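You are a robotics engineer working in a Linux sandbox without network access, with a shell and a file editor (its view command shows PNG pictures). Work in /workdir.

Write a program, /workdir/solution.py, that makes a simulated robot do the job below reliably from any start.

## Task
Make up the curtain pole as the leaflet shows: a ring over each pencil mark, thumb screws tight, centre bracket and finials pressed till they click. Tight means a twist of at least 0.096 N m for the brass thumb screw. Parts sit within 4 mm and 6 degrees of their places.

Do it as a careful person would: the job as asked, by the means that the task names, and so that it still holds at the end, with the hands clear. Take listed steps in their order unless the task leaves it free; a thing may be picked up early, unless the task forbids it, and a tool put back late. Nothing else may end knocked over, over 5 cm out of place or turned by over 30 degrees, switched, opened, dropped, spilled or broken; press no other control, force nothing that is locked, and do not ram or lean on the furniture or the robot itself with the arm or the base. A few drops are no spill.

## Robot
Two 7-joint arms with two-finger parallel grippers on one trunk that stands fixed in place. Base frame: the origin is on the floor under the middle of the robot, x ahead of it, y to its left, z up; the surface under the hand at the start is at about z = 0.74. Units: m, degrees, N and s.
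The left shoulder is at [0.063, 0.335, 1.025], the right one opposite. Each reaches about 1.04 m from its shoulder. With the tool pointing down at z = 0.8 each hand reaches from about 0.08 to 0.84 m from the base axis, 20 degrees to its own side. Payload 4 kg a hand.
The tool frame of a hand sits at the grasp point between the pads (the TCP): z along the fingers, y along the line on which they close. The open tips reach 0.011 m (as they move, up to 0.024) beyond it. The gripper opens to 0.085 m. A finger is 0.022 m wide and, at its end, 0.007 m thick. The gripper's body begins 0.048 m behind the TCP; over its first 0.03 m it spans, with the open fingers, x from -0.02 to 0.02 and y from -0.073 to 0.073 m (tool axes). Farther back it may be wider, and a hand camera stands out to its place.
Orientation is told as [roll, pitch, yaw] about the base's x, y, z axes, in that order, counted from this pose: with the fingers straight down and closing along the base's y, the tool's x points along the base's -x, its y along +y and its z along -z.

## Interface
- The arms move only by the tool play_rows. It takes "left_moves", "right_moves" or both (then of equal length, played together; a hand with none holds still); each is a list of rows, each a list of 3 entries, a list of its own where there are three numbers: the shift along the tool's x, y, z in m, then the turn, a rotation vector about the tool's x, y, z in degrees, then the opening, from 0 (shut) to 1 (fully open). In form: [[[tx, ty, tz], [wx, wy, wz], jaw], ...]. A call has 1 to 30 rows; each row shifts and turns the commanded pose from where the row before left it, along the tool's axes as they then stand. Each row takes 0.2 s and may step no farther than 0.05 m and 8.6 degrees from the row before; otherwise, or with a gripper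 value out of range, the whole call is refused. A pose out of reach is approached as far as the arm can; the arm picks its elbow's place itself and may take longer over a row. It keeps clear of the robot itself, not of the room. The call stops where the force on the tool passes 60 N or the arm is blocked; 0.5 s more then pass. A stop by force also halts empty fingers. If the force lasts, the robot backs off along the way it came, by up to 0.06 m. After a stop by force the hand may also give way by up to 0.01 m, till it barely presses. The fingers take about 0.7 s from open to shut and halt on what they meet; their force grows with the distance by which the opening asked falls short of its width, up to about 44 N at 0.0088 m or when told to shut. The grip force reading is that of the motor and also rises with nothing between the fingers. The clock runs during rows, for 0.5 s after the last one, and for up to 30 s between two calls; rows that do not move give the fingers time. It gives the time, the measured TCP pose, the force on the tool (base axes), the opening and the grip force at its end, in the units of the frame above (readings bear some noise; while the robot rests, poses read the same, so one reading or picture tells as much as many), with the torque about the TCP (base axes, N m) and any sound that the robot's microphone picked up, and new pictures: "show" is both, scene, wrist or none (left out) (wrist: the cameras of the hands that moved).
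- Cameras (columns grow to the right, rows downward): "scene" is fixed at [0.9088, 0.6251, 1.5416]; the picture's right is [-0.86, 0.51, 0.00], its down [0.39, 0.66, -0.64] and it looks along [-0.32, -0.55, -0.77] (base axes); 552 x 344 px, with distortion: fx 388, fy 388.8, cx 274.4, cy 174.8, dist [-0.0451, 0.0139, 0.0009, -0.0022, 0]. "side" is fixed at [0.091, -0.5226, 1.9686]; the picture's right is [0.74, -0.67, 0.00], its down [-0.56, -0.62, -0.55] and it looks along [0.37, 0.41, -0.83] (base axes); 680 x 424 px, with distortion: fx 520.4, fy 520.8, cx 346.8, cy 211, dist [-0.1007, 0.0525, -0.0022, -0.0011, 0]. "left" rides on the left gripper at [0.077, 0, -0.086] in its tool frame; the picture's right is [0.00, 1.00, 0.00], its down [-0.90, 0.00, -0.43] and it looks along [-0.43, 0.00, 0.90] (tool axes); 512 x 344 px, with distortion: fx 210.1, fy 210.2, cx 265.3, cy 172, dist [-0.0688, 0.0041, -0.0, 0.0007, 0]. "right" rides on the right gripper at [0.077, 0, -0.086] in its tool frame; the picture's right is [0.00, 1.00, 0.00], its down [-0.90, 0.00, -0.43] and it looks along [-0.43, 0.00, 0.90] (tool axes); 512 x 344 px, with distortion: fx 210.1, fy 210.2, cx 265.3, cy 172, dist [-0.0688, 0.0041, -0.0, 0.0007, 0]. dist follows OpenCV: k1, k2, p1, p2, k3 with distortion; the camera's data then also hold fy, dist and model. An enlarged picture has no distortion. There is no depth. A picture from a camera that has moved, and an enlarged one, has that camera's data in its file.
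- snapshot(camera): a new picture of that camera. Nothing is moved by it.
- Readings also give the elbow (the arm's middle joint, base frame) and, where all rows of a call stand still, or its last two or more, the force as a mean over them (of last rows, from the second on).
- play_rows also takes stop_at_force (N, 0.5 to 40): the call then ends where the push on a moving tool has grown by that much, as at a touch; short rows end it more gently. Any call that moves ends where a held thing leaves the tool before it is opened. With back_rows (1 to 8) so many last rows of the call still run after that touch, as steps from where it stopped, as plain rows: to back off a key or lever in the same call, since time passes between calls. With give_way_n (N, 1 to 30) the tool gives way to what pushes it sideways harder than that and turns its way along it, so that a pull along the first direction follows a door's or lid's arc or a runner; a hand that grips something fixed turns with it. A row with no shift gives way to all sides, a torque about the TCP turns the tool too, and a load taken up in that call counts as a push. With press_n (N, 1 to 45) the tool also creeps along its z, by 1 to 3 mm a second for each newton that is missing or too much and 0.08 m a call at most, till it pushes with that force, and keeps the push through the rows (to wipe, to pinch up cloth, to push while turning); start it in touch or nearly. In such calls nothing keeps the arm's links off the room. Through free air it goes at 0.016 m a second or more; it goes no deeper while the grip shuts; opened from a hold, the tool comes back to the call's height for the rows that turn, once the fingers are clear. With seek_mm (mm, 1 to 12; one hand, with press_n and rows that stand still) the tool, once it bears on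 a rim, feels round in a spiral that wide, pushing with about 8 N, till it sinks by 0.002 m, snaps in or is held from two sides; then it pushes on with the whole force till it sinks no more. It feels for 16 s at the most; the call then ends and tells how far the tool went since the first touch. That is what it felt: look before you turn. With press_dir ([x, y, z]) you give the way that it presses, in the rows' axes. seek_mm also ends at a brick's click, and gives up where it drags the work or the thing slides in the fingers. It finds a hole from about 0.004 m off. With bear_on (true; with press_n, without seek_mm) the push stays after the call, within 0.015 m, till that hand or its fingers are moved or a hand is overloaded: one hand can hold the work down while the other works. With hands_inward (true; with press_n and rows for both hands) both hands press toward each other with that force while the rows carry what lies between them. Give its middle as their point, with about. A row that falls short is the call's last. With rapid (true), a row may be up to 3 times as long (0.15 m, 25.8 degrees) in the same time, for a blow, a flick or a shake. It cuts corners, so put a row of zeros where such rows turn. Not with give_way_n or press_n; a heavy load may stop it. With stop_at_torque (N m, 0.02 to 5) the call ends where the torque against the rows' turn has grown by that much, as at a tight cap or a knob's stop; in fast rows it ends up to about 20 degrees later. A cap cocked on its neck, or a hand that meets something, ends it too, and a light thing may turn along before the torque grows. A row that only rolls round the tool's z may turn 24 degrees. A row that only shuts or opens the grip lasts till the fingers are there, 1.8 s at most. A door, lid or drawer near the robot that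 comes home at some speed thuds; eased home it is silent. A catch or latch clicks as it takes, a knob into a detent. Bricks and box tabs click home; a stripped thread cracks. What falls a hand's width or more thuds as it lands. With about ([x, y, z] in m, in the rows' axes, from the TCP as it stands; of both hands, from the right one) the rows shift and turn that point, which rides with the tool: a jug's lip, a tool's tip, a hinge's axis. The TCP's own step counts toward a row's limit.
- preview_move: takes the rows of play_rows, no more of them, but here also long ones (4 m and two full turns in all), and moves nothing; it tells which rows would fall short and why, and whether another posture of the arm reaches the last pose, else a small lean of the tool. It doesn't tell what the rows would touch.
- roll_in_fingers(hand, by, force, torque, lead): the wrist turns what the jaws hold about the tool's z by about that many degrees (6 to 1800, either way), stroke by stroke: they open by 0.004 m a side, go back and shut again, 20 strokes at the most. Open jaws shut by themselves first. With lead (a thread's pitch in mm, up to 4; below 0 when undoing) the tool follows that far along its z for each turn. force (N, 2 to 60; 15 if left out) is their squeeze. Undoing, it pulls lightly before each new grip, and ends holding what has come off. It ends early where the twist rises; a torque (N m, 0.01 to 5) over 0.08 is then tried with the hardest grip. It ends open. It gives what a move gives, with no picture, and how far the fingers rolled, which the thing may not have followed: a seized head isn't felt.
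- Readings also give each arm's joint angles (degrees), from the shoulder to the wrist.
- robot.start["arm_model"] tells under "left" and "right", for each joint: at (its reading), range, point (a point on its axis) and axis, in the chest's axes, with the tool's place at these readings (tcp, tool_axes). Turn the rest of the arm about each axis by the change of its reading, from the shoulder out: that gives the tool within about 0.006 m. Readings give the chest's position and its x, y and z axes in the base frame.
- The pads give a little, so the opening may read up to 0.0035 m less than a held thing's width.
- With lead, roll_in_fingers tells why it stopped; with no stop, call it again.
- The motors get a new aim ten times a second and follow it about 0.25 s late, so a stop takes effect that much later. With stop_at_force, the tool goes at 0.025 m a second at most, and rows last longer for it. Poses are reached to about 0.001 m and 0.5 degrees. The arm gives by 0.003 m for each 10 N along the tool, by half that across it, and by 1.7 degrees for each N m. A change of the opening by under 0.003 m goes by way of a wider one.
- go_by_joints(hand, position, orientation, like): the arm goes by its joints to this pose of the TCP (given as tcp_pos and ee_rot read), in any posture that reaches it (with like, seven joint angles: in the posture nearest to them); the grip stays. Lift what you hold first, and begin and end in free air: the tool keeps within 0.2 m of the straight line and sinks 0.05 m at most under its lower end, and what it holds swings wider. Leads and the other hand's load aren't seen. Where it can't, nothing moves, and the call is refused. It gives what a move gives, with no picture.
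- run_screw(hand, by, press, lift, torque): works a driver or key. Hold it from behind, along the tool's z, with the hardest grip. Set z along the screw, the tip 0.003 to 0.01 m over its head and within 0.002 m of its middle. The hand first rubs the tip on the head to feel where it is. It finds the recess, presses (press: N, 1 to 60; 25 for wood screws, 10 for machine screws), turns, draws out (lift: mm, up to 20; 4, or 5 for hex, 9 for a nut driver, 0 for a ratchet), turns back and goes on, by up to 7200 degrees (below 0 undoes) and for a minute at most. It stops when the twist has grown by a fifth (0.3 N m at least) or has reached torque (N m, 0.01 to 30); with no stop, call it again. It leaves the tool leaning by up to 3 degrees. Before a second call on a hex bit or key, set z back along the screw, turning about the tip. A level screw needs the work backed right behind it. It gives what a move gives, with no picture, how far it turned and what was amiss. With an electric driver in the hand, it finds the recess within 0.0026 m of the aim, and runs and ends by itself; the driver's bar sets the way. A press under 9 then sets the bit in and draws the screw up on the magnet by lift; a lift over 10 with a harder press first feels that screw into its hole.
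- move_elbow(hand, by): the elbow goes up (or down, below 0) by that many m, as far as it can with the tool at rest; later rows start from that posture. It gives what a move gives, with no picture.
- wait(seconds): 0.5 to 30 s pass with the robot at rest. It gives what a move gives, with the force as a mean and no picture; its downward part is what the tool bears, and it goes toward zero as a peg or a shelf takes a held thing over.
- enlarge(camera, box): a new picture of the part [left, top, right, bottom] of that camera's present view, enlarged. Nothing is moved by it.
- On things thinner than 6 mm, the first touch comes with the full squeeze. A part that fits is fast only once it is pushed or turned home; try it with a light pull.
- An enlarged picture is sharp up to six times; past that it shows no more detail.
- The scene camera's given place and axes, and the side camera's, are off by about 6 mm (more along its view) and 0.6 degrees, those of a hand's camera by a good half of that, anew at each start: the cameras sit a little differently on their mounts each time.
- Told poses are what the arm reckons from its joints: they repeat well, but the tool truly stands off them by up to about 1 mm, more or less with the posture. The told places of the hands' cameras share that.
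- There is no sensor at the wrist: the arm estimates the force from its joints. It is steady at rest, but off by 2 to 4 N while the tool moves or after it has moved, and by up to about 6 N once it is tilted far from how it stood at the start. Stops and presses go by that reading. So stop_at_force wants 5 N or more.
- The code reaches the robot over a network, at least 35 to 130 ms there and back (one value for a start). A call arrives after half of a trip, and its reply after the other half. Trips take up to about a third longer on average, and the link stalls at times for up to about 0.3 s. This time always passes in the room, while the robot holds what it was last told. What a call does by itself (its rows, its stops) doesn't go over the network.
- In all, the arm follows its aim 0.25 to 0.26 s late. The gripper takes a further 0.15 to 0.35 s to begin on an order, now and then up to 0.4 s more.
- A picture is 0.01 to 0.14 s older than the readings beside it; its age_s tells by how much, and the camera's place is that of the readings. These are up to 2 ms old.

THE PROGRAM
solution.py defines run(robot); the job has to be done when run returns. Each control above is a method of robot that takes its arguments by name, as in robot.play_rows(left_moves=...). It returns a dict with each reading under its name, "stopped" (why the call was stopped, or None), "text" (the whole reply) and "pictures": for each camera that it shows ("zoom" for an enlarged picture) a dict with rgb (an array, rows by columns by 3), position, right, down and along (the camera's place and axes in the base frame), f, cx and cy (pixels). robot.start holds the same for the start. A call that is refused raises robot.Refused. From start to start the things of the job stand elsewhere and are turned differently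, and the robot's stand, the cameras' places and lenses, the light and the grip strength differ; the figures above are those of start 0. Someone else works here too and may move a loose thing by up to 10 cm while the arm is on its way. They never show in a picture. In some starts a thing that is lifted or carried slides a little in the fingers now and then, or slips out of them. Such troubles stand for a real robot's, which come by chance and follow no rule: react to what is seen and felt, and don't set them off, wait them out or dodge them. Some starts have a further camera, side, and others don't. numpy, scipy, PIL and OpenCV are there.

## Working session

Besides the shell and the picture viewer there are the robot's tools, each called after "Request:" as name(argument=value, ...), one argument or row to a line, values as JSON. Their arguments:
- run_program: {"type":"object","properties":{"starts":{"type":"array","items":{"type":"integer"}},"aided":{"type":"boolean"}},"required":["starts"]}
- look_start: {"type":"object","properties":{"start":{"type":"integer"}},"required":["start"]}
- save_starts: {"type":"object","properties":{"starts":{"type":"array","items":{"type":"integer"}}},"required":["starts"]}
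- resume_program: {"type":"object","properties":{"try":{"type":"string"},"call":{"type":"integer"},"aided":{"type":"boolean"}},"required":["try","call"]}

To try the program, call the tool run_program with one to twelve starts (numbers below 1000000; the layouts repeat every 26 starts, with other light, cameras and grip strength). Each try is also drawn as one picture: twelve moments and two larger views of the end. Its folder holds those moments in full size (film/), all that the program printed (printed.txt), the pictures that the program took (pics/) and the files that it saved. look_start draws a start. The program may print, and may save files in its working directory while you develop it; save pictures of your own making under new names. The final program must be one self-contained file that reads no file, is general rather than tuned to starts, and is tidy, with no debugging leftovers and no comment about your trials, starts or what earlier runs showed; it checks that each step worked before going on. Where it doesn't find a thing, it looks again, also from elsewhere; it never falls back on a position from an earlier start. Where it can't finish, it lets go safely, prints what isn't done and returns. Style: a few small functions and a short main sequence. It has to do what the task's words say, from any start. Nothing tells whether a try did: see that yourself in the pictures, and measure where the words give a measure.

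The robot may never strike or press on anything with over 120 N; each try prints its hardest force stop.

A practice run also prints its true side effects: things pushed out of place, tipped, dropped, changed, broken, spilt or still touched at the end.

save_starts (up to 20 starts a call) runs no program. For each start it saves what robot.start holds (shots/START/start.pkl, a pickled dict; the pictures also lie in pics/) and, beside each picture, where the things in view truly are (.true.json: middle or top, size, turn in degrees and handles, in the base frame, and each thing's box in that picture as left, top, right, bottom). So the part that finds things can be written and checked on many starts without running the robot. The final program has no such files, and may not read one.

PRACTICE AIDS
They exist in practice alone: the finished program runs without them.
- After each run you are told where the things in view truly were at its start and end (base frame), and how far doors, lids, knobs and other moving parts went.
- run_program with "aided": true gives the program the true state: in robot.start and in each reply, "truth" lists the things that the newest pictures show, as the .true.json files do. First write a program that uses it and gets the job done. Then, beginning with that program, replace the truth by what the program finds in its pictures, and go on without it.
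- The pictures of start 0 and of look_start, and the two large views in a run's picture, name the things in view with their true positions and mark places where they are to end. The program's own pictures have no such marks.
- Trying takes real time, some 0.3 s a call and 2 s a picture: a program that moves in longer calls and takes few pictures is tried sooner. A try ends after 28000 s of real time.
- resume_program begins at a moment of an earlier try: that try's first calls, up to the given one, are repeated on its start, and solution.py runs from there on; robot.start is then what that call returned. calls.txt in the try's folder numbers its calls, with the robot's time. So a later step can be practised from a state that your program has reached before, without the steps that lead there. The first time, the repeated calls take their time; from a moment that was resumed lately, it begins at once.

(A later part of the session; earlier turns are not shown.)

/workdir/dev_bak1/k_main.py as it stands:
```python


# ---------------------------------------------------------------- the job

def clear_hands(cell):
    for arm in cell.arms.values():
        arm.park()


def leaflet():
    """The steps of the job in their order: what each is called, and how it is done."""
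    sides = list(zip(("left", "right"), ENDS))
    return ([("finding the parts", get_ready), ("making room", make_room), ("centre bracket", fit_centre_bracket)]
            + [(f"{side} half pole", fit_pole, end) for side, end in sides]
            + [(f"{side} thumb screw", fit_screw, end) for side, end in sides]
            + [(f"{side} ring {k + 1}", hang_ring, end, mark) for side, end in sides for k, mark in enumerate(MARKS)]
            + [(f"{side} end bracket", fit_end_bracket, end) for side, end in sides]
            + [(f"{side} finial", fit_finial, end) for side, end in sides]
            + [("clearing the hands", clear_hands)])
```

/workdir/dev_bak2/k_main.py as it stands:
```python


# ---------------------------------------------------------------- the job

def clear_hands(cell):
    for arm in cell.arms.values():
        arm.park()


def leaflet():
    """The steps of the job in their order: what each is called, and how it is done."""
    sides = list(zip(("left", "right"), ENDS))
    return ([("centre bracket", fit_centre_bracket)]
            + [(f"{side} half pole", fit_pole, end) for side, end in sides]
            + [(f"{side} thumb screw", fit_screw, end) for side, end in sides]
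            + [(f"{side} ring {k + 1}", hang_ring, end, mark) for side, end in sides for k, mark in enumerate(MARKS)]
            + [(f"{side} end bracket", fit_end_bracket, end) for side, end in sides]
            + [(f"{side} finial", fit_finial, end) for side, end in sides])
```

```bash
cd /workdir/dev; cat g_survey.py
```

```text
# ---------------------------------------------------------------- taking stock of the table

VIEWS = (-0.02, 0.12, 0.26, 0.4, -0.1, -0.24, -0.38, -0.52)
CELL, CORNER, CELLS = 0.003, np.array([0.2, -1.1, 0.0015]), (28, 680, 370)      # a grid over the table; z, y, x
ANYTHING, BLACK, BRASS, WIRE, BARE = range(5)
LEAST_LIKENESS = 0.27
STOCK = {BATTEN: (1, ANYTHING), RACK: (1, ANYTHING), CRADLE: (1, ANYTHING), BLOCK: (1, ANYTHING), POLE: (2, BLACK),
         CENTRE: (1, BLACK), END: (2, BLACK), FINIAL: (2, BRASS), RING: (6, WIRE), SCREW: (2, BRASS)}


def ramp(values, low, high):
    return np.clip((values - low) / (high - low), 0, 1)


def places_of(cells):
    """The x and y of cells of the grid's lowest layer, given by their numbers."""
    return CORNER[:2] + CELL * np.stack(np.divmod(cells, CELLS[2])[::-1], axis=-1)


def short_lines(level):
    """Thin dark lines in an image, without those that run straight across it for longer than a ring is wide."""
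    lines = ramp(cv2.morphologyEx(level, cv2.MORPH_BLACKHAT, np.ones((7, 7), np.uint8)), 0.15, 0.5)
    bars = [cv2.line(np.zeros((49, 49), np.uint8), (0, 24 - k), (48, 24 + k), 1) for k in range(-16, 17)]
    long = np.max([cv2.morphologyEx(cv2.dilate(lines, None), cv2.MORPH_OPEN, bar) for bar in bars], axis=0)
    return np.maximum(lines - long, 0)


def materials(picture):
    """How far each pixel shows anything, black metal, brass, thin wire or the bare table, judged by the table's colour."""
    level = np.log(cv2.GaussianBlur(picture.rgb, (0, 0), 0.7) + 4)
    table = np.median(level[level[..., 2] >= np.quantile(level[..., 2], 0.75)], axis=0)
    red, green, blue = np.moveaxis(level - table, -1, 0).astype(np.float32)
    black = ramp(-green, 0.55, 0.95) * ramp(red - blue, 0.45, 0.25)
    return np.array([np.maximum(black, ramp(red - blue, 0.1, 0.25)), black, ramp(green - (red + blue) / 2, 0.06, 0.16),
                     short_lines(2 * blue - red), ramp(green, -0.5, -0.3) * ramp(np.abs(red - blue), 0.16, 0.08)])


@functools.lru_cache(None)
def points_within(kind):
    """Some points spread through a kind's body, about its middle."""
    points = np.random.default_rng(0).uniform(kind.corners.min(0), kind.corners.max(0), (3000, 3))
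    faces = [ConvexHull(solid, qhull_options="QJ").equations for solid in kind.solids]
    return points[np.any([(points @ f[:, :3].T + f[:, 3]).max(1) < -0.0007 for f in faces], axis=0)][:120] - kind.middle


class Overview:
    """Pictures of the table from above. What has been found in them is struck out, so that it is found only once."""

    def __init__(self, pictures):
        self.pictures, self.top = pictures, None
        self.shows = [materials(p) for p in pictures]
        self.open = [np.float32([1 - p.blind] * 4) for p in pictures]

    def find_table(self):
        """The outline of the table top."""
        bare = np.max([self.level(p, shows[BARE], 0) for p, shows in zip(self.pictures, self.shows)], axis=0)
        bare = cv2.morphologyEx(np.uint8(bare > 0.5), cv2.MORPH_OPEN, np.ones((3, 3), np.uint8))
        rim = max(cv2.findContours(bare, cv2.RETR_EXTERNAL, cv2.CHAIN_APPROX_SIMPLE)[0], key=cv2.contourArea)
        self.top = cv2.fillConvexPoly(np.zeros_like(bare), cv2.convexHull(rim), 1) > 0
        return np.float32(CORNER[:2] + CELL * cv2.convexHull(rim)[:, 0])

    @staticmethod
    def level(picture, image, layer):
        """An image as it would lie on one layer of the grid."""
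        M = picture.view @ pose(CORNER + (0, 0, TABLE + CELL * layer))
        lens = [[picture.f, 0, picture.centre[0]], [0, picture.f, picture.centre[1]], [0, 0, 1]]
        return cv2.warpPerspective(image, lens @ (M[:3, [0, 1, 3]] * (CELL, CELL, 1)), CELLS[:0:-1],
                                   flags=cv2.INTER_LINEAR | cv2.WARP_INVERSE_MAP)

    def strike(self, thing):
        """Wood is left open to the search for metal, which may lie on it."""
        wooden = STOCK[thing.kind][1] == ANYTHING
        for picture, weights in zip(self.pictures, self.open):
            weights[ANYTHING if wooden else slice(None), picture.paint(thing.kind.body, thing.pose, 0.0015) > 0] = 0
            weights[:, picture.paint(thing.kind.dark, thing.pose, 0.0015) > 0] = 0

    def carve(self, material):
        """For each cell of the grid, the share of the pictures that show this material there."""
        images = [np.dstack([shows[material] * w[material], w[material]]) for shows, w in zip(self.shows, self.open)]
        sums = np.array([sum(self.level(p, image, k) for p, image in zip(self.pictures, images)) for k in range(CELLS[0])])
        return (sums[..., 0] + 0.1) / (sums[..., 1] + 0.3) * self.top

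    def likeness(self, kind, T, material):
        """How much more of the material lies within a thing's outline than just around it."""
        sums = np.full((2, 2), 1e-3) * (0, 1)
        for picture, shows, weights in zip(self.pictures, self.shows, self.open):
            mask = picture.paint(kind.solids, T)
            for k, region in enumerate((mask > 0, cv2.dilate(mask, np.ones((7, 7), np.uint8)) > mask)):
                sums[k] += shows[material][region] @ weights[material][region], weights[material][region].sum()
        return sums[0, 0] / (sums[0, 1] + 20) - sums[1, 0] / sums[1, 1]

    def guesses(self, kind, rest, filled, starts):
        """The poses in which a thing, resting so over one of these cells, lies best within the filled cells."""
        within, found = points_within(kind), []
        for yaw in yaws(kind, rest, np.clip(0.5 / np.ptp(within, axis=0).max(), 2, 15)):
            x, y, z = np.round((apply(turn(Z, yaw) @ rest, within) - CORNER * Z) / CELL).astype(int).T
            steps = (np.clip(z, 0, CELLS[0] - 1) * CELLS[1] + y) * CELLS[2] + x
            likely = starts[np.argsort(filled.take(starts[:, None] + steps[:12], mode="clip").sum(1))[-400:]]
            shares = filled.take(likely[:, None] + steps, mode="clip").mean(1)
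            found += [(shares[k], likely[k], yaw) for k in np.argsort(shares)[-16:]]
        return [standing(*places_of(cell), TABLE, yaw) @ rest @ pose(-kind.middle) for _, cell, yaw in sorted(found)[-16:]]

    @staticmethod
    def guesses_askew(kind, filled):
        """The same for a thing that lies any way at all: many poses at random, bettered by ever smaller random steps."""
        within, chance = points_within(kind) / CELL, np.random.default_rng(0)
        filled = filled - ndimage.uniform_filter(filled, (1, 31, 31))
        cells = np.argwhere(filled > 0.7 * filled.max())[:, ::-1]
        turned = Rotation.from_quat(chance.normal(size=(4000, 4))).as_matrix()
        places = chance.choice(cells, 4000) - np.einsum("nij,nj->ni", turned, chance.choice(within, 4000))
        shares = np.zeros(4000)
        for step in np.geomspace(1.5, 0.2, 60):
            tilts = Rotation.from_rotvec(chance.normal(size=places.shape) * step / np.abs(within).max()).as_matrix()
            new_turned, new_places = tilts @ turned, places + chance.normal(size=places.shape) * step / 2
            points = new_turned @ within.T + new_places[..., None]
            new_shares = ndimage.map_coordinates(filled, points.transpose(1, 0, 2)[::-1], order=1).mean(1)
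            better = new_shares > shares
            turned[better], places[better], shares[better] = new_turned[better], new_places[better], new_shares[better]
            kept = np.argsort(-shares)[:max(int(0.9 * len(shares)), 24)]
            turned, places, shares = turned[kept], places[kept], shares[kept]
        return [pose(CORNER + TABLE * Z + CELL * p, R) @ pose(-kind.middle) for p, R in zip(places, turned)]

    def refined(self, kind, guesses, material, spread=ON_TABLE):
        """The likeness and the pose of the best guess, fitted to the nearest pictures."""
        best = max(((self.likeness(kind, T, material), T) for T in guesses), key=first)
        thing = Thing(kind, best[1])
        near = sorted(self.pictures, key=lambda p: abs(p.tool[1, 3] - thing.middle[1]))[:5 if kind is BATTEN else 3]
        fitted = fit(near, thing, spread, 0.012 if kind in (BATTEN, POLE) else 0.004, pose(thing.middle))[0]
        return max(best, (self.likeness(kind, fitted, material) + 0.04, fitted), key=first)

    def find(self, kind):
        """The thing of this kind that shows best, if any; its rivals are the resting poses that show about as well."""
        material = STOCK[kind][1]
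        filled = self.carve(material)
        starts = np.flatnonzero(ndimage.maximum_filter(filled[:20].max(0), 15 if kind is RING else 3) > 0.5)
        if not len(starts):
            return None
        best, T = max((self.refined(kind, self.guesses(kind, rest, filled, starts), material) for rest in kind.rests), key=first)
        thing = Thing(kind, T)
        if material != ANYTHING:
            likeness, T = self.refined(kind, self.guesses_askew(kind, filled), material, ANY_WAY)
            log('      askew', round(float(best), 2), round(float(likeness), 2))
            if likeness > best + 0.04:
                best, thing.pose, thing.doubtful = likeness, T, True
            nearest = starts[np.argsort(np.linalg.norm(places_of(starts) - thing.middle[:2], axis=1))[:100]]
            rivals = [self.refined(kind, self.guesses(kind, rest, filled, nearest), material) for rest in kind.rests]
            thing.rivals = [T for likeness, T in rivals if likeness > best - 0.12]
            thing.doubtful |= len(thing.rivals) > 1
        log('   ', kind.name, round(float(best), 2), np.round(thing.middle, 3), thing.doubtful, len(thing.rivals))
        return thing if best > LEAST_LIKENESS else None

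    def held_by(self, holder):
        """The rings that stand in the rack, or the half poles that lie in the cradle."""
        kind, material = (RING, BRASS) if holder.kind is RACK else (POLE, BLACK)
        found = [self.refined(kind, [T], material) for T in slots_of(holder)]
        log('    slots', [round(float(s), 2) for s, _ in found])
        return [Thing(kind, T, rivals=[T]) for likeness, T in found if likeness > LEAST_LIKENESS]


def above(cell, y, x=0.6):
    """Bring the nearer hand's camera over the table; gives the arm."""
    arm = cell.arms["left" if y > -0.06 else "right"]
    arm.other.park()
    arm.travel(shift(x, np.clip(y, VIEWS[-1], max(VIEWS)), 1.03) @ leaning(0, 25))
    return arm


def overview_pictures(cell):
    pictures = []
    for y in VIEWS:
        arm = above(cell, y)
        pictures.append(arm.picture((92, 4, 440, 238)))
        if arm.load:
            pictures[-1].paint(arm.load.kind.body, arm.load.pose, 0.01, pictures[-1].blind)
    return pictures


def spigot_shows(pictures, T):
    """How much detail the pictures show where a half pole at T would have its spigot."""
    detail = [np.abs(cv2.Laplacian(np.log(cv2.GaussianBlur(p.rgb[..., 1], (0, 0), 1.5) + 10), -1))
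              [p.paint([box((0, 210, 0), (10, 10, 4))], T) > p.blind] for p in pictures]
    return np.concatenate(detail + [[0]]).mean()


def roll_of(cell, pictures, ring):
    """A ring's pose with its eyelet where brass shows beside the hoop; one that shows nowhere is down in the rack."""
    view = Overview(pictures)
    for thing in cell.things:
        view.strike(thing)
    rolled = [ring.pose @ turn(Y, degrees) for degrees in range(0, 360, 5)]
    likeness = [view.likeness(EYELET, T, BRASS) for T in rolled]
    log('    eyelet', 5 * np.argmax(likeness), round(float(max(likeness)), 2))
    return rolled[np.argmax(likeness if max(likeness) > LEAST_LIKENESS else [T[2, 2] for T in rolled])]


def look_closer(cell, thing):
    """Settle by two enlarged pictures how a thing lies, and which way round if it is a half pole or a ring."""
    points, step = apply(thing.pose, thing.kind.corners), 0.04 if thing.kind is POLE else 0.16
    pictures = [above(cell, thing.middle[1] + step * k, 0.6 + 0.04 * k).look(points, 0.02) for k in ENDS]
    believed, frame = thing.pose, pose(thing.middle)
    trials = [(T, ON_TABLE, 0) for T in thing.rivals] + [(T, ANY_WAY, 0.1) for T in [believed] + thing.rivals]
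    fits = [(fit(pictures, thing, spread, 0.007, frame), handicap) for thing.pose, spread, handicap in trials]
    thing.pose = believed
    accept(thing, *max(fits, key=lambda pair: pair[0][1] - pair[1])[0])
    if thing.kind is RING:
        thing.pose = roll_of(cell, pictures, thing)
    if thing.kind is POLE:
        thing.pose = max(thing.pose, thing.pose @ shift(y=0.2015) @ turn(Z, 180), key=lambda T: spigot_shows(pictures, T))
    log('    CLOSER', thing.kind.name, np.round(thing.middle, 4), np.round(thing.pose[:3, 1], 2), np.round(thing.pose[:3, 2], 2))


def take_stock(cell, pictures):
    """Find the batten and all loose things anew; what is seated on the batten or held in a hand is kept.
    A part that was missed in its place is given up there only if it turns up on the table."""
    view = Overview(pictures)
    cell.table = view.find_table()
    (cell.front, cell.right), cell.left = cell.table.min(0), cell.table[:, 1].max()
    batten = view.find(BATTEN)
    expect(batten, "the batten is not to be seen")
    cell.batten = cell.batten or batten
    cell.batten.pose = batten.pose @ turn(Z, 180 * (batten.pose[0, 0] < 0))
    missed = [t for t in cell.seated() if t.missing]
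    cell.things = [cell.batten] + [t for t in cell.things if t.carrier and t not in missed]
    for thing in [cell.batten] + cell.seated():
        view.strike(thing)
    for kind, (count, _) in STOCK.items():
        while sum(t.kind is kind for t in cell.things) < count and (thing := view.find(kind)):
            for found in (view.held_by(thing) if kind in (RACK, CRADLE) else []) + [thing]:
                cell.things.append(found)
                view.strike(found)
        cell.things += [t for t in missed if t.kind is kind][:max(count - sum(t.kind is kind for t in cell.things), 0)]


def settle_doubts(cell, kinds):
    """Look closer at the loose things of these kinds, and at all that the overview left in doubt."""
    for thing in cell.things:
        if thing.carrier is None and (thing.doubtful or thing.kind in kinds):
            look_closer(cell, thing)


def get_ready(cell):
    """Find everything, and learn from the batten how the hand cameras sit on their mounts."""
    pictures = overview_pictures(cell)
    take_stock(cell, pictures)
    close = []
    for arm in cell.arms.values():
        arm.other.park()
        close += batten_pictures(arm)
    agreement = calibrate(cell, close)
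    log('CAL', agreement, len(close))
    expect(agreement > 0.7, "the batten does not look as it should")
    take_stock(cell, pictures)
    settle_doubts(cell, [POLE])
```

```bash
cd /workdir/dev; cat h_hold.py
```

```text
# ---------------------------------------------------------------- planning how to take and bring parts

class Grip:
    """A tool pose in a part's frame: the tips reach `beyond` the point, which lies `aside` of the pads' middle."""

    def __init__(self, point, heading, lean, width, beyond, aside=0.0):
        self.pose = pose(point) @ leaning(heading, lean) @ shift(-aside, 0, beyond - tip_reach(width))
        self.width, self.wide, self.eased = width, min(width + 0.014, FULL_GAP), width + 0.008

    def coming(self, T):
        """Tool poses and openings for taking the part from T and lifting it."""
        tool = T @ self.pose
        return [tool @ shift(z=-0.07), tool, shift(z=0.06) @ tool], [self.wide, self.width]

    def bringing(self, path, S):
        """Tool poses and openings for taking the part, turned by S, along a path from above, and leaving it there."""
        tools = [T @ S @ self.pose for T in path]
        return [shift(z=0.04) @ tools[0]] + tools + [tools[-1] @ shift(z=-0.06)], [self.width] * len(path) + [self.eased]


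def across_ring(roll, lean, depth):
    """A grip on the outside of a ring, with the pads' corners this deep behind its plane."""
    lean_sin, lean_cos = np.sin(np.radians(lean)), np.cos(np.radians(lean))
    grip = Grip((0, 0, 0), 90, lean, 2 * (RING_RADIUS + RING_WIRE), depth * lean_sin, (0.011 - depth * lean_cos) * (lean < 90))
    grip.pose = turn(Y, roll) @ grip.pose
    return grip


def turns(axis, step):
    return [turn(axis, a) for a in range(0, 360, step)]


# Grips in order of preference; the later ones also suit a part that lies on its side or stands on its head.
# Spare grips serve only to move a part to where it can be taken better.
CENTRE.grips = ([Grip((0, 0, 0.068), 0, lean, 0.072, 0.016) for lean in (32, 42, 20, 52, 62, 5)]
                + [Grip((0, 0, 0.068), 0, lean, 0.072, 0.005) for lean in (60, 122)])
POLE.grips = [Grip((0, 0.09, 0), -90, lean, 0.016, beyond)
              for lean, beyond in ((30, 0.008), (15, 0.008), (0, 0.008), (15, 0.003), (0, 0.0055))]
SCREW.grips = ([Grip((0, 0, 0.0115), 0, lean, 0.02, 0.0, -0.011) for lean in (45, 55, 35)]
               + [Grip((0, 0, 0.0115), 0, 0, 0.02, 0.0), Grip((0, 0, 0.0145), 0, 55, 0.02, 0.002),
                  Grip((0, 0, 0.0085), 0, -120, 0.02, 0.003)])
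RING.grips = ([Grip((0, 0, 0), 0, lean, 0.005, -0.0145) for lean in (55, 65)]
              + [Grip((0, 0, 0), 0, lean, 0.005, beyond, aside) for lean, beyond, aside in
                 ((42, -0.0125, 0.012), (30, -0.0085, 0.02), (18, -0.006, 0.023))])
RING.spare = [across_ring(roll, lean, depth) for depth in (0.005, 0.0022) for lean in (55, 90, 40)
              for roll in (0, 30, -30, 60, -60, 120, -120, 150, -150, 180)]
END.grips = ([Grip((0, 0, 0.031), 0, lean, 0.014, 0.010) for lean in (62, 70, 55)]
             + [Grip((0, 0, 0.06), 0, lean, 0.014, 0.012) for lean in (5, 25, 40)]
             + [Grip((0, 0, 0.031), heading, 62, 0.014, 0.005) for heading in (0, 90)])
END.spare = [Grip((0, 0, 0.066), 90, lean, 0.0274, 0.009) for lean in (20, 40)]
FINIAL.grips = ([Grip((0, 0, 0.0335), 0, lean, 0.0325, 0.013) for lean in (-35, -45, 68, 55, -25, 30, 5)]
                + [Grip((0, 0, 0.0335), 0, lean, 0.0325, 0.007) for lean in (-50, 55)])
CENTRE.turns = END.turns = RING.turns = turns(Z, 180)
SCREW.turns = FINIAL.turns = turns(Z, 15)
POLE.turns = turns(Y, 10)

Way = collections.namedtuple("Way", "cost arm grip path there here thing", defaults=(None,) * 6)
NO_WAY = Way(np.inf)
CLEARANCE = shift(z=0.003)       # a part may be let go this far over its resting place if the fingers are in the way


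def cheapest(ways):
    return min(ways, key=lambda way: way.cost, default=NO_WAY)


def rated_grips(kind, spare):
    """Grips with a cost for their rank."""
    return [(0.4 * k, g) for k, g in enumerate(kind.grips)] + [(3 + 0.1 * k, g) for k, g in enumerate(kind.spare) if spare]


def easiest(arm, moves, obstacles):
    """The least cost among these moves (each its tool poses and openings), and which move has it."""
    rough = np.array([strain_at(arm.side, tools[-2]) if tools[0][2, 2] < -0.15 else np.inf for tools, _ in moves])
    best = (np.inf, 0)
    for k in np.argsort(rough):
        if rough[k] >= best[0]:
            break
        best = min(best, (arm.cost(*moves[k], obstacles), k))
    return best


def ways_to_bring(thing, path, arms):
    """The grips with which one of the arms can take the thing along the path."""
    kind, obstacles, ways = thing.kind, arms[0].cell.obstacles([thing]), []
    for arm, (rating, grip) in itertools.product(arms, rated_grips(kind, spare=len(path) == 1)):
        cost, k = easiest(arm, [grip.bringing(path, S) for S in kind.turns], obstacles)
        if np.isfinite(cost):
            ways.append(Way(cost + rating, arm, grip, path, kind.turns[k]))
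    return sorted(ways, key=lambda way: way.cost)


def way_from(thing, T, ways):
    """The cheapest of these ways whose grip also suits taking the thing from T."""
    best = NO_WAY
    for way in ways:
        if way.cost < best.cost:
            moves = [way.grip.coming(T @ S) for S in thing.kind.turns]
            cost, k = easiest(way.arm, moves, way.arm.cell.obstacles([thing]))
            best = cheapest([best, way._replace(cost=way.cost + cost, here=thing.kind.turns[k], thing=thing)])
    return best


def free_spots(cell, others):
    """A few points on the table, between the two arms, with the most room around them."""
    grid = [(x, y) for x in np.arange(0.54, 0.8, 0.02) for y in np.arange(-0.36, 0.37, 0.02) if cell.on_table(x, y)]
    room = [gaps_to(others, np.array([[x, y, TABLE + 0.01, 0]])).min() for x, y in grid]
    merit = [min(r, 0.075) - 0.08 * abs(y) - 0.1 * abs(x - 0.64) for r, (x, y) in zip(room, grid)]
    spots = []
    for k in np.argsort(merit)[::-1]:
        if room[k] > 0.03 and all(np.hypot(*np.subtract(grid[k], spot)) > 0.09 for spot in spots):
            spots.append(grid[k])
    return spots[:5]


def resting_places(cell, thing):
    """For each way in which the thing can rest, the poses in which it may be set down for a new grip."""
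    kind, others = thing.kind, boxes_of([t for t in cell.things if t is not thing])
    slots = [T for holder in cell.loose({RING: RACK, POLE: CRADLE}.get(kind)) for T in slots_of(holder)]
    slots = [T for T in slots if all(np.linalg.norm(apply(T, kind.middle) - t.middle) > 0.02 for t in cell.loose(kind))]
    spots = free_spots(cell, others)
    places = [[standing(x, y, TABLE, yaw) @ rest @ shift(*-kind.middle) for x, y in spots for yaw in yaws(kind, rest, 30)]
              for rest in kind.rests]
    return [slots] + [[T for T in poses if gaps_to(others, moved_balls(T, kind.balls)).min() > 0.01
                       and all(cell.on_table(x, y) for x, y, _ in apply(T, kind.corners))] for poses in places]


def way_by_relay(thing, ways, places, relays):
    """The first leg of a way on which the thing is set down and taken anew, up to so many times."""
    arms, best, onward = list(ways[0].arm.cell.arms.values()), NO_WAY, []
    for poses in places:
        for cost, k in sorted((way_from(thing, T, ways).cost, k) for k, T in enumerate(poses))[:12]:
            if cost + 3 < best.cost:
                firsts = [w._replace(cost=w.cost + cost) for w in ways_to_bring(thing, [CLEARANCE @ poses[k]], arms)]
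                best = cheapest([best, way_from(thing, thing.pose, firsts)])
                onward += firsts
    if best is NO_WAY and onward and relays > 1:
        one_per_grip = {(way.arm, way.grip): way for way in sorted(onward, key=lambda way: -way.cost)}
        return way_by_relay(thing, sorted(one_per_grip.values(), key=lambda way: way.cost), places, relays - 1)
    return best


def plan(cell, kind, path, arms):
    """How to begin bringing a loose part of this kind along the path: straight there, or first to a resting place."""
    things = cell.loose(kind)
    ways = ways_to_bring(things[0], path, arms) if things else []
    best = cheapest(way_from(thing, thing.pose, ways) for thing in things)
    if best.cost > 40 and ways:
        relays = (way_by_relay(thing, ways, resting_places(cell, thing), 3) for thing in things)
        relay = next((way for way in relays if way is not NO_WAY), NO_WAY)
        best = cheapest([best, relay._replace(cost=relay.cost + 20)])
    if np.isinf(best.cost):
        raise Trouble(f"no {kind.name} that can be brought to its place")
    return best


# ---------------------------------------------------------------- taking, carrying and leaving parts

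def holds(arm):
    return max(0.0015, arm.grip.width - 0.0045) < arm.gap < arm.grip.width + 0.003


def check_grip(arm):
    expect(holds(arm), f"the {arm.side} hand does not hold the part")


def close_on(arm, thing, grip, hold):
    """Come to a thing from 7 cm off, steering by the camera, and shut the fingers with the tool at `hold` on it."""
    arm.open_to(max(grip.wide, 0.05))
    expect(see_standing(arm, thing, 0.012), f"the {thing.kind.name} is not where it was")
    arm.open_to(grip.wide)
    arm.go(thing.pose @ hold @ shift(z=-0.05), thing.pose @ hold)
    expect(see_standing(arm, thing, 0.004), f"the {thing.kind.name} is not between the fingers")
    arm.settle(thing.pose @ hold)
    arm.open_to(0)
    arm.grip = grip
    check_grip(arm)
    see_standing(arm, thing, 0.002)


def grasp(way):
    arm, thing = way.arm, way.thing
    arm.other.park()
    arm.travel(*way.grip.coming(thing.pose @ way.here)[0])
    close_on(arm, thing, way.grip, way.here @ way.grip.pose)
    thing.pose = thing.pose @ way.here @ inv(way.there)
    thing.ride(arm)


def check_load(arm):
    check_grip(arm)
    expect(see_load(arm), f"the {arm.load.kind.name} has shifted in the fingers")


def let_go(arm, carrier, local):
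    thing = arm.load
    arm.open_to(arm.grip.eased)
    thing.carrier, thing.local, arm.lane = carrier, local, []
    arm.go(arm.pose @ shift(z=-0.06))


def set_down(arm, T):
    """Lower the load to the resting place under T; a rack or cradle there is looked at first."""
    check_grip(arm)
    see_load(arm)
    T = inv(CLEARANCE) @ T
    for holder in arm.cell.loose(RACK) + arm.cell.loose(CRADLE):
        if any(apart(T, slot)[0] < 0.002 for slot in slots_of(holder)):
            in_holder = inv(holder.pose) @ T
            see_standing(arm, holder, 0.004)
            T = holder.pose @ in_holder
    arm.settle(shift(z=0.024) @ T @ inv(arm.load.local))
    arm.move(shift(z=-0.025) @ arm.aim, speed=0.02, stop_at_force=7)
    let_go(arm, None, T)


def carry(way):
    arm, lane = way.arm, way.grip.bringing(way.path, way.there)[0]
    grasp(way)
    arm.go(shift(z=0.06) @ arm.aim, speed=0.08)
    check_grip(arm)
    arm.travel(*lane)
    check_grip(arm)
    arm.lane = lane[:-1]


def put_away(arm):
    """Set the load, if there is one, down wherever that can be done with the present grip."""
    thing, grip = arm.load, copy.copy(arm.grip)
    if thing is None:
        return None
    grip.pose = inv(thing.local)
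    for poses in resting_places(arm.cell, thing):
        poses = [CLEARANCE @ T @ S for T in poses for S in thing.kind.turns]
        moves = [grip.bringing([T], UPRIGHT) for T in poses]
        cost, k = easiest(arm, moves, arm.cell.obstacles())
        if np.isfinite(cost):
            arm.other.park()
            arm.travel(*moves[k][0])
            return set_down(arm, poses[k])
    raise Trouble(f"nowhere to set the {thing.kind.name} down")


def note_loss(arm):
    """A part that slipped out while it was being fitted may have stayed on the work; any other has to be found anew."""
    cell, lost = arm.cell, arm.load
    lost.ride(cell.batten)
    lost.missing = True
    if lost.place is not None and abs(lost.local[2, 3] - lost.place[2, 3]) < 0.012 and arm.lane:
        lost.local = shift(y=lost.local[1, 3] - lost.place[1, 3]) @ lost.place
    else:
        cell.things.remove(lost)


def back_off(arm):
    """Take a hand out of the work: with a load, by the way it came; without, straight back."""
    cell, arm.aim = arm.cell, arm.pose
    if arm.load and not holds(arm):
        note_loss(arm)
    if not arm.load:
        if arm.gap > 0.002 and arm.opening == 0:
            arm.open_to(arm.gap + 0.01)
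        if gaps_to(cell.obstacles(), moved_balls(arm.pose, arm.balls())).min() < 0.008:
            arm.move(arm.pose @ shift(z=-0.05), speed=0.05, stop_at_force=15)
    elif arm.lane:
        legs = [min(apart(arm.pose, T)[0] for T in along_path(leg, 0.002)) for leg in zip(arm.lane, arm.lane[1:])]
        offset = np.argmin(np.round(legs, 3))
        arm.move(*arm.lane[offset::-1], speed=0.05, stop_at_force=15)
    arm.lane = []


def recover(cell):
    """After a trouble: free both hands, see anew where everything is, and set down what is still held."""
    for arm in sorted(cell.arms.values(), key=lambda arm: arm.load is None):
        back_off(arm)
    if cell.batten:
        take_stock(cell, overview_pictures(cell))
    for arm in cell.arms.values():
        put_away(arm)
    settle_doubts(cell, [CENTRE, POLE, SCREW, RING, END, FINIAL])


def fetch(cell, kind, path, arms=None):
    """Bring a loose part of this kind to above the start of a path to its place; gives the arm that holds it."""
    for _ in range(5):
        places = [cell.batten.pose @ T for T in path]
        way = plan(cell, kind, places, arms or list(cell.arms.values()))
        carry(way)
        if way.path is places:
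            way.thing.place = path[-1]
            check_load(way.arm)
            check_batten(way.arm, path[0][1, 3])
            return way.arm
        set_down(way.arm, way.path[0])
    raise Trouble(f"no good grip on the {kind.name}")


def tool_for(arm, local):
    """The tool pose that puts the load at this pose on the batten."""
    return arm.cell.batten.pose @ local @ inv(arm.load.local)


def on_batten(cell, thing):
    return inv(cell.batten.pose) @ thing.pose


def line_up(arm, local):
    """Bring the load to this pose on the batten, look at both from there, and trim."""
    arm.go(tool_for(arm, local))
    check_load(arm)
    check_batten(arm, local[1, 3])
    arm.settle(tool_for(arm, local))
```

```bash
cd /workdir/dev; cat i_steps.py k_main.py
```

```text
# ---------------------------------------------------------------- places on the batten (end is 1 or -1, along its y)

POLE_START, POLE_END, SLEEVE_MIDDLE, SHOE_STOP = 0.002, 0.204, 0.02, 0.1945
DROOP = 2.3          # degrees by which a half pole hangs in the centre bracket until its end bracket carries it
THREAD, THREAD_LENGTH = 6 * 360, 0.006     # from a thumb screw's first touch to its seat
FLUTES = 24
HANGING = POLE_RADIUS + RING_WIRE - RING_RADIUS


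def facing(end):
    return turn(Z, 90 - 90 * end)


def sleeve(end):
    """The frame about which a half pole tilts; y points to the pole's tip."""
    return facing(end) @ shift(0, SLEEVE_MIDDLE, POLE_AXIS)


def pole_place(end, droop=0.0):
    return sleeve(end) @ turn(X, -droop) @ shift(y=POLE_START - SLEEVE_MIDDLE)


def screw_place(end, to_go=0.0):
    return shift(0, SLEEVE_MIDDLE * end, POLE_AXIS + POLE_RADIUS + THREAD_LENGTH * to_go / THREAD)


def around(pole, y, drop=0.0):
    """The place of a ring that is around a seated pole, at this distance along the batten."""
    start, along = pole.local[:3, 3], pole.local[:3, 1]
    return pose(start + along * (y - start[1]) / along[1] + drop * Z)


def seated_at(cell, kind, place):
    middle = pose(kind.middle)
    return next((t for t in cell.seated(kind) if apart(t.place @ middle, place @ middle)[0] < 0.012), None)


def pole_at(cell, end):
    return seated_at(cell, POLE, pole_place(end))


def arm_at(cell, end):
    return cell.arms["left" if end > 0 else "right"]


def rehang_rings(cell, end):
    """The rings follow their half pole."""
    pole = pole_at(cell, end)
    for ring in cell.seated(RING):
        if ring.place[1, 3] * end > 0:
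            ring.local, ring.place = (around(pole, T[1, 3], HANGING) for T in (ring.local, ring.place))


def check_pole(arms, end, droop_spread=0.3):
    """Look at a seated half pole, which has some play in its sleeve."""
    cell = arms[0].cell
    pole, swung = pole_at(cell, end), [turn(Z, degrees * e) for degrees in (1.2, 2.4) for e in ENDS]
    pictures = [arm.look(apply(pole.pose, box((0, 130, 0), (16, 180, 16)))) for arm in arms]
    fits = fits_from(pictures, pole, (0.4, 2, 0.4, droop_spread, 0, 1), cell.batten.pose @ sleeve(end), swung)
    pole.missing = not accept(pole, *fits[0])
    expect(not pole.missing, "the half pole is not in its place")
    rehang_rings(cell, end)


# ---------------------------------------------------------------- pressing, holding down and checking

def hand_boxes(T, gap):
    """The room that a hand takes, roughly."""
    return [(T @ shift(x, 0, z), size) for x, z, size in (
        (0, 0.005, (0.03, gap + 0.03, 0.045)), (0, -0.05, (0.042, 0.6 * gap + 0.085, 0.07)),
        (0, -0.2, (0.088, 0.088, 0.24)), (0.07, -0.135, (0.07, 0.09, 0.125)))]


def bring_tips(arm, points, direction, beside):
    """Bring the shut fingers just short of one of these points of the work, to push along a direction (batten
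    frame), clear of the other hand at the poses `beside`. Gives the poses by which to go back."""
    cell = arm.cell
    toward = [cell.batten.pose @ pose(point, Rotation.align_vectors(direction, -Z)[0].as_matrix()) for point in points]
    tips = [T @ Grip((0, 0, 0.007), heading, lean, 0, 0, -0.009 * (lean > 0)).pose
            for T in toward for lean in (0, 20, 35, 50) for heading in range(0, 360, 30)]
    moves = [([T @ shift(z=-0.06), T, T], [0, 0]) for T in tips]
    room = [(T, np.add(size, 0.04)) for tool in beside for T, size in hand_boxes(tool, arm.other.gap)]
    cost, k = easiest(arm, moves, cell.obstacles(more=room))
    expect(np.isfinite(cost), "no room to press on the work")
    arm.open_to(0)
    arm.travel(*moves[k][0])
    arm.go(moves[k][0][-1])
    return moves[k][0][1::-1]


@contextlib.contextmanager
def held_down(arm, end, beside=()):
    """While this arm pushes along the batten at one end, the other holds it down toward the other end."""
    helper = arm.other
    points = [(0, -0.238 * end, PLATE_TOP), (-0.02, -0.238 * end, PLATE_TOP), (-0.028, -0.13 * end, 0.022)]
    back = bring_tips(helper, points, -Z, [arm.pose, *beside])
    helper.press(-Z, 25, bear_on=True)
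    try:
        yield
    finally:
        helper.move(shift(z=0.03) @ helper.pose)
        helper.aim = helper.pose
    helper.go(back[-1])


def press_till_click(arm, part, direction, forces):
    """Press along a direction, harder each time, until the part has been heard to click."""
    for newtons in forces:
        if not arm.cell.clicked:
            arm.press(direction, newtons)
    arm.press(direction, 1)
    part.fast = arm.cell.clicked


def push_with_tips(arm, part, point, direction, forces):
    """Push a seated part home by a point of it."""
    back = bring_tips(arm, [apply(part.local, point)], direction, [arm.other.pose])
    arm.cell.clicked = False
    press_till_click(arm, part, direction, forces)
    arm.go(*back)


def push_inward(cell, part, point, end, forces):
    arm = arm_at(cell, end)
    arm.park()
    with held_down(arm, end):
        push_with_tips(arm, part, point, -end * Y, forces)


def look_over(cell, y):
    """Bring the nearer hand's camera before this place along the batten; gives the arm."""
    target = apply(cell.batten.pose, (0, y, 0.07))
    arm = arm_at(cell, target[1] + 0.06)
    arm.other.park()
    view = viewpoint(target, yaw_of(cell.batten.pose), 55, 0.22)
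    if np.any(np.greater(apart(arm.pose, view), (0.05, 10))):
        arm.travel(view)
    return arm


def sits(arm, part):
    """Whether a part is seen within 3 mm of its place along the batten, near it otherwise, and within 5 degrees."""
    middle = apply(part.place, part.kind.middle)
    check_batten(arm, middle[1])
    picture = arm.look(apply(part.pose, part.kind.corners), 0.012)
    spread = (1.5, 3, 1, 3, 0, 5) if part.kind is RING else (1.5, 3, 1, 1, 1, 1)
    frame = arm.cell.batten.pose @ pose(apply(part.local, part.kind.middle))
    part.missing = not accept(part, *fits_from([picture], part, spread, frame, NEARBY)[0])
    if part.kind is RING and not part.missing:
        see_seam(picture, part)
    error, degrees = apply(part.local, part.kind.middle) - middle, apart(part.local, part.place)[1]
    log('    PLACE', part.kind.name, not part.missing, np.round(error * 1000, 1), np.round(rotvec(part.local @ inv(part.place)), 1))
    return not part.missing and abs(error[1]) < 0.003 and np.linalg.norm(error) < 0.007 and degrees < 5


def confirm(cell, part, mend):
    """Look at a part that has been left on the batten, and mend its seat if need be."""
    for tries_left in (2, 1, 0):
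        if sits(look_over(cell, apply(part.place, part.kind.middle)[1]), part):
            part.local = part.place
            return
        expect(tries_left and not part.missing, f"the {part.kind.name} is not in its place")
        mend()


def slide_in(arm, start, home, direction, newtons):
    """Slide the load from one pose on the batten to another, a little past it, and see that it got there."""
    arm.cell.clicked = False
    for _ in range(3):
        line_up(arm, start)
        arm.move(tool_for(arm, pose(0.003 * direction) @ home), speed=0.025, stop_at_force=newtons)
        if arm.cell.clicked:
            return
        check_batten(arm, home[1, 3])
        check_grip(arm)
        see_load(arm)
        log('    SHORT', (home[:3, 3] - on_batten(arm.cell, arm.load)[:3, 3]) * 1000)
        if (home[:3, 3] - on_batten(arm.cell, arm.load)[:3, 3]) @ direction < 0.003:
            return
    raise Trouble(f"the {arm.load.kind.name} does not go in")


# ---------------------------------------------------------------- the leaflet's steps
# Each step does what is still to be done of it, and then looks at the result.

def make_room(cell):
    """Parts that the growing work would hem in are first moved to where the hands can get at them."""
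    work = Thing(WORK, np.eye(4))
    work.carrier = cell.batten
    for thing in cell.loose(SCREW) + cell.loose(END) + cell.loose(FINIAL):
        ways = [Way(rating, arm, grip) for arm in cell.arms.values() for rating, grip in rated_grips(thing.kind, spare=True)]
        cell.things.append(work)
        later, places = way_from(thing, thing.pose, ways).cost, resting_places(cell, thing)
        cell.things.remove(work)
        if later > way_from(thing, thing.pose, ways).cost + 12:
            way = way_by_relay(thing, ways, places, 1)
            if way is not NO_WAY:
                carry(way)
                set_down(way.arm, way.path[0])


def fit_centre_bracket(cell):
    home = shift(z=PLATE_TOP)
    if not seated_at(cell, CENTRE, home):
        start = shift(z=0.022) @ home
        arm = fetch(cell, CENTRE, [start, home])
        slide_in(arm, start, shift(z=0.003) @ home, -Z, 8)
        press_till_click(arm, arm.load, -Z, (12, 20))
        let_go(arm, cell.batten, home)
    bracket = seated_at(cell, CENTRE, home)

    def press():
        push_with_tips(look_over(cell, 0), bracket, (0, 0, BLOCK_TOP - PLATE_TOP), -Z, (15, 28, 40))

    confirm(cell, bracket, press)
    if not bracket.fast:
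        press()
    expect(bracket.fast, "the centre bracket has not clicked")


def fit_pole(cell, end):
    home = pole_place(end)
    if not pole_at(cell, end):
        start = home @ shift(y=0.042)
        arm = fetch(cell, POLE, [start, home], [arm_at(cell, end)])
        with held_down(arm, end, [tool_for(arm, home)]):
            slide_in(arm, start, home, -end * Y, 14)
            arm.load.place = pole_place(end, DROOP)
            let_go(arm, cell.batten, arm.load.place)
    pole = pole_at(cell, end)
    confirm(cell, pole, lambda: push_inward(cell, pole, (0, 0.216, 0), end, (12,)))


def start_screw(cell, end):
    """Stand a thumb screw in its hole and give it the first part of a turn."""
    resting = screw_place(end, THREAD)
    start = shift(z=0.009) @ resting
    arm = fetch(cell, SCREW, [start, resting, resting @ turn(Z, -20), resting @ turn(Z, -40)])
    arm.load.place = screw_place(end)
    for _ in range(3):
        line_up(arm, start)
        arm.move(tool_for(arm, shift(z=-0.005) @ resting), speed=0.01, stop_at_force=5)
        height = on_batten(cell, arm.load)[2, 3] - resting[2, 3]
        log('    screw rests at', height * 1000)
        if height < 0.0014:
            break
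    arm.move(*[tool_for(arm, shift(z=height - 0.002) @ resting @ turn(Z, -a)) for a in range(0, 41, 8)])
    let_go(arm, cell.batten, screw_place(end, THREAD - 40))


def flute_phase(picture, screw):
    """Where the flutes of a screw's knob stand, as an angle in which a whole turn is one flute."""
    a = np.linspace(0, 2 * np.pi, 240, endpoint=False)
    rim = np.stack([np.c_[r * np.cos(a), r * np.sin(a), np.full(len(a), 0.0217)] for r in (0.0085, 0.009, 0.0095)])
    uv = picture.pixels(apply(picture.view @ screw.pose, rim))
    level = np.log(picture.colours(uv).sum(2) + 10)
    level -= ndimage.uniform_filter1d(level, len(a) // FLUTES, mode="wrap")
    return np.degrees(np.angle(np.sum(level * ~picture.under(picture.blind, uv) * np.exp(1j * FLUTES * a))))


def swings(cell, end, heading, grip, degrees):
    """Tool poses that turn a seated screw clockwise, about this heading of the hand."""
    steps = np.linspace(degrees / 2, -degrees / 2, int(degrees / 8.4) + 2)
    return [cell.batten.pose @ screw_place(end) @ turn(Z, heading + a) @ grip.pose for a in steps]


def stroke(arm, tools):
    """Grip the knob, turn it through these tool poses, let go and swing back."""
    arm.open_to(0)
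    expect(abs(arm.gap - SCREW.grips[0].width) < 0.003, "the fingers have missed the thumb screw")
    arm.move(*tools[1:], spin=45)
    arm.opening = 0.028
    arm.play(arm.still() + arm.rows(tools[-2::-1], 0.1, 45))


def see_knob(arm, screw):
    """Follow the batten, which may shift a little under the strokes, by the knob between the fingers."""
    picture = arm.look(apply(screw.pose, (0, 0, 0.018)), 0.02)
    local = screw.local
    screw.missing = not refit([picture], screw, (5, 5, 0.1, 0.1, 0.1, 0), 0.007)
    expect(not screw.missing, "the thumb screw is not in its hole")
    drift, phase = screw.pose @ inv(local) @ inv(arm.cell.batten.pose), flute_phase(picture, screw)
    arm.cell.batten.pose, screw.local = drift @ arm.cell.batten.pose, local
    return phase


def reach_knob(cell, screw, end):
    """Bring a hand over a screw's knob; gives the arm, and the heading and grip that suit the strokes."""
    choices = [(arm, heading, grip) for arm in cell.arms.values() for heading in range(-60, 61, 15) for grip in SCREW.grips[:3]]
    moves = [swings(cell, end, heading, grip, 80)[::2] for _, heading, grip in choices]
    obstacles = cell.obstacles([screw])
    costs = [c[0].cost([m[0] @ shift(z=-0.06)] + m, [0.028] * len(m), obstacles) for c, m in zip(choices, moves)]
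    expect(np.isfinite(min(costs)), "no room to turn the thumb screw")
    (arm, heading, grip), tools = choices[np.argmin(costs)], moves[np.argmin(costs)]
    arm.other.park()
    arm.travel(tools[0] @ shift(z=-0.06), *tools)
    arm.open_to(0.034)
    check_batten(arm, 0)
    see_knob(arm, screw)
    arm.go(swings(cell, end, heading, grip, 80)[0])
    return arm, heading, grip


def tighten_screw(cell, screw, end):
    """Turn a started screw with long strokes to near its seat, then with short ones until the pads, at their
    hardest grip, slip on the knob twice running: that takes about twice the twist that counts as tight."""
    arm, heading, grip = reach_knob(cell, screw, end)
    to_go = min((screw.local[2, 3] - screw.place[2, 3]) / THREAD_LENGTH, 1) * THREAD
    for count in range(int(to_go - 100) // 80):
        if count % 6 == 0:
            see_knob(arm, screw)
            arm.settle(swings(cell, end, heading, grip, 80)[0])
        stroke(arm, swings(cell, end, heading, grip, 80))
        screw.local = screw_place(end, to_go - 80 * (count + 1))
    slips, short = 0, 1.5 * 360 / FLUTES
    arm.go(*swings(cell, end, heading + 25, grip, 30), swings(cell, end, heading, grip, short)[0])
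    phase = see_knob(arm, screw)
    for _ in range(int(1.2 * THREAD / short)):
        arm.settle(swings(cell, end, heading, grip, short)[0])
        stroke(arm, swings(cell, end, heading, grip, short))
        before, phase = phase, see_knob(arm, screw)
        slips = slips + 1 if abs((phase - before + 180) % 360 - 180) < 50 else 0
        log('    flute', round((phase - before) % 360), slips)
        if slips == 2:
            screw.local, screw.fast = screw.place, True
            break
    arm.go(arm.aim @ shift(z=-0.06))
    expect(screw.fast, "the thumb screw does not get tight")


def fit_screw(cell, end):
    if not seated_at(cell, SCREW, screw_place(end)):
        start_screw(cell, end)
    screw = seated_at(cell, SCREW, screw_place(end))
    if not screw.fast:
        tighten_screw(cell, screw, end)
    confirm(cell, screw, lambda: tighten_screw(cell, screw, end))


def lower_ring(arm, end, y):
    """Take the ring, which is around the pole, to this place along it and let it hang there."""
    pole = pole_at(arm.cell, end)
    arm.go(tool_for(arm, around(pole, y)), speed=0.08)
    check_load(arm)
    check_batten(arm, y)
    check_pole([arm], end)
    arm.settle(tool_for(arm, around(pole, y, HANGING + 0.002)))
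    arm.move(tool_for(arm, around(pole, y, HANGING - 0.001)), speed=0.02)
    arm.load.place = around(pole, y, HANGING)
    let_go(arm, arm.cell.batten, arm.load.place)


def shift_ring(cell, ring, end, y):
    """Take a ring that hangs beside its mark and hang it anew."""
    pole = pole_at(cell, end)
    path = [cell.batten.pose @ T for T in (ring.local, around(pole, ring.local[1, 3]), around(pole, y))]
    way = cheapest(ways_to_bring(ring, path, list(cell.arms.values())))
    expect(way is not NO_WAY, "no room to shift the ring")
    grasp(way._replace(here=way.there, thing=ring))
    way.arm.go(tool_for(way.arm, around(pole, on_batten(cell, ring)[1, 3])), speed=0.03)
    lower_ring(way.arm, end, y)


def hang_ring(cell, end, mark):
    pole, y = pole_at(cell, end), mark * end
    if not seated_at(cell, RING, around(pole, y, HANGING)):
        arm = fetch(cell, RING, [around(pole, 0.24 * end), around(pole, y), around(pole, y, HANGING + 0.0006)])
        check_pole([arm], end)
        arm.go(tool_for(arm, around(pole, 0.24 * end)))
        lower_ring(arm, end, y)
    ring = seated_at(cell, RING, around(pole, y, HANGING))
    confirm(cell, ring, lambda: shift_ring(cell, ring, end, y))


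@contextlib.contextmanager
def held_level(arm, end, beside):
    """While this arm works at the pose `beside`, the other takes the drooping pole between two rings and levels it."""
    cell, helper, pole = arm.cell, arm.other, pole_at(arm.cell, end)
    point = np.array([0, (MARKS[0] + MARKS[1]) / 2 - POLE_START, 0])
    holds = [pose(point) @ turn(Y, -roll * end) @ Grip((0, 0, 0), -90, -skew, 0.016, 0.008).pose
             for skew in (15, 0, 30) for roll in (70, 55, 40)]
    moves = [([pole.pose @ hold @ shift(z=-0.06), pole.pose @ hold], [0.03]) for hold in holds]
    cost, k = easiest(helper, moves, cell.obstacles([pole], hand_boxes(beside, arm.gap)))
    expect(np.isfinite(cost), "no room to lift the half pole")
    helper.open_to(0.03)
    helper.travel(*moves[k][0])
    check_pole([helper, arm], end, 0.5)
    helper.go(pole.pose @ holds[k])
    helper.open_to(0)
    in_hand = inv(helper.pose) @ pole.pose
    pole.pose = helper.pose @ shift(y=-apply(in_hand, point)[1]) @ in_hand
    for _ in range(3):
        pivot, in_hand = cell.batten.pose @ sleeve(end), inv(helper.pose) @ pole.pose
        lift = pose(R=Rotation.align_vectors(Y, (inv(pivot) @ pole.pose)[:3, 1])[0].as_matrix())
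        helper.settle(pivot @ lift @ inv(pivot) @ helper.pose)
        pole.pose = helper.pose @ in_hand
        check_pole([helper, arm], end, 1)
        if apart(around(pole, POLE_END * end), shift(0, POLE_END * end, POLE_AXIS))[0] < 0.001:
            break
    yield
    helper.open_to(0.03)
    helper.go(helper.pose @ shift(z=-0.06))


def slide_into_shoe(arm, end, start, home):
    """Lower the end bracket onto the batten beyond the pole's tip, and slide it over the pole into its shoe."""
    for _ in range(3):
        line_up(arm, start)
        arm.move(tool_for(arm, shift(z=-0.008) @ start), speed=0.008, stop_at_force=6)
        sunk = on_batten(arm.cell, arm.load)[2, 3] - PLATE_TOP - 0.0005
        arm.move(tool_for(arm, shift(0, -0.003 * end, sunk) @ home), speed=0.02, stop_at_force=10)
        check_batten(arm, 0.17 * end)
        check_grip(arm)
        if on_batten(arm.cell, arm.load)[1, 3] * end < SHOE_STOP + 0.008:
            return
        arm.go(tool_for(arm, shift(z=-0.004) @ start), speed=0.04)
    raise Trouble("the end bracket does not go into its shoe")


def fit_end_bracket(cell, end):
    home = shift(0, SHOE_STOP * end, PLATE_TOP)
    if not seated_at(cell, END, home):
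        start = shift(0, 0.04 * end, 0.004) @ home
        beyond = shift(y=0.016 * end) @ start
        arm = fetch(cell, END, [beyond, start, shift(z=-0.004) @ start, home], [arm_at(cell, end)])
        with held_level(arm, end, tool_for(arm, home)):
            arm.go(tool_for(arm, beyond))
            slide_into_shoe(arm, end, start, home)
        let_go(arm, cell.batten, home)
    bracket, pole = seated_at(cell, END, home), pole_at(cell, end)
    pole.local = pole.place = pole_place(end, 0.3)
    rehang_rings(cell, end)
    confirm(cell, bracket, lambda: push_inward(cell, bracket, (0, 0.007 * end, 0.02), end, (12,)))


def fit_finial(cell, end):
    home = facing(end) @ shift(0, POLE_END, POLE_AXIS) @ turn(X, -90)
    if not seated_at(cell, FINIAL, home):
        start = home @ shift(z=0.022)
        arm = fetch(cell, FINIAL, [start, home], [arm_at(cell, end)])
        with held_down(arm, end, [tool_for(arm, home)]):
            slide_in(arm, start, home @ shift(z=0.003), -end * Y, 8)
            press_till_click(arm, arm.load, -end * Y, (10, 15, 20))
            let_go(arm, cell.batten, home)
    finial = seated_at(cell, FINIAL, home)

    def press():
        push_inward(cell, finial, (0, 0, 0.05), end, (12, 20, 28))

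    confirm(cell, finial, press)
    if not finial.fast:
        press()
    expect(finial.fast, "the finial has not clicked")


# ---------------------------------------------------------------- the job

TRIES = 6


def leaflet():
    """The steps of the job in their order: what each is called, and how it is done."""
    sides = list(zip(("left", "right"), ENDS))
    return ([("centre bracket", fit_centre_bracket)]
            + [(f"{side} half pole", fit_pole, end) for side, end in sides]
            + [(f"{side} thumb screw", fit_screw, end) for side, end in sides]
            + [(f"{side} ring {k + 1}", hang_ring, end, mark) for side, end in sides for k, mark in enumerate(MARKS)]
            + [(f"{side} end bracket", fit_end_bracket, end) for side, end in sides]
            + [(f"{side} finial", fit_finial, end) for side, end in sides])


def done(cell, name, action, *arguments):
    """Carry out an action; gives whether it worked, and says why if it did not."""
    try:
        action(*arguments)
    except (Trouble, cell.robot.Refused, np.linalg.LinAlgError) as trouble:
        print(f"{name}: {trouble}")
        return False
    return True


def attempt(cell, name, step, *arguments):
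    """Do a step; after a trouble, take stock anew and try again."""
    for tries in range(TRIES):
        if (not tries or done(cell, name, recover, cell)) and done(cell, name, step, cell, *arguments):
            return True
    return False


def withdraw(cell):
    """Leave the hands empty and clear of the work."""
    for action in (back_off, put_away, Arm.park):
        for arm in cell.arms.values():
            done(cell, f"{arm.side} hand", action, arm)


def run(robot):
    cell = Cell(robot)
    checks = [(f"last check of the {name}", *step) for name, *step in leaflet()]
    steps = [("finding the parts", get_ready), ("making room", make_room)] + leaflet() + checks
    while steps and attempt(cell, *steps[0]):
        steps.pop(0)
    withdraw(cell)
    print("Not done: " + ", ".join(step[0] for step in steps[:len(leaflet())]) if steps else "The curtain pole is made up.")
```

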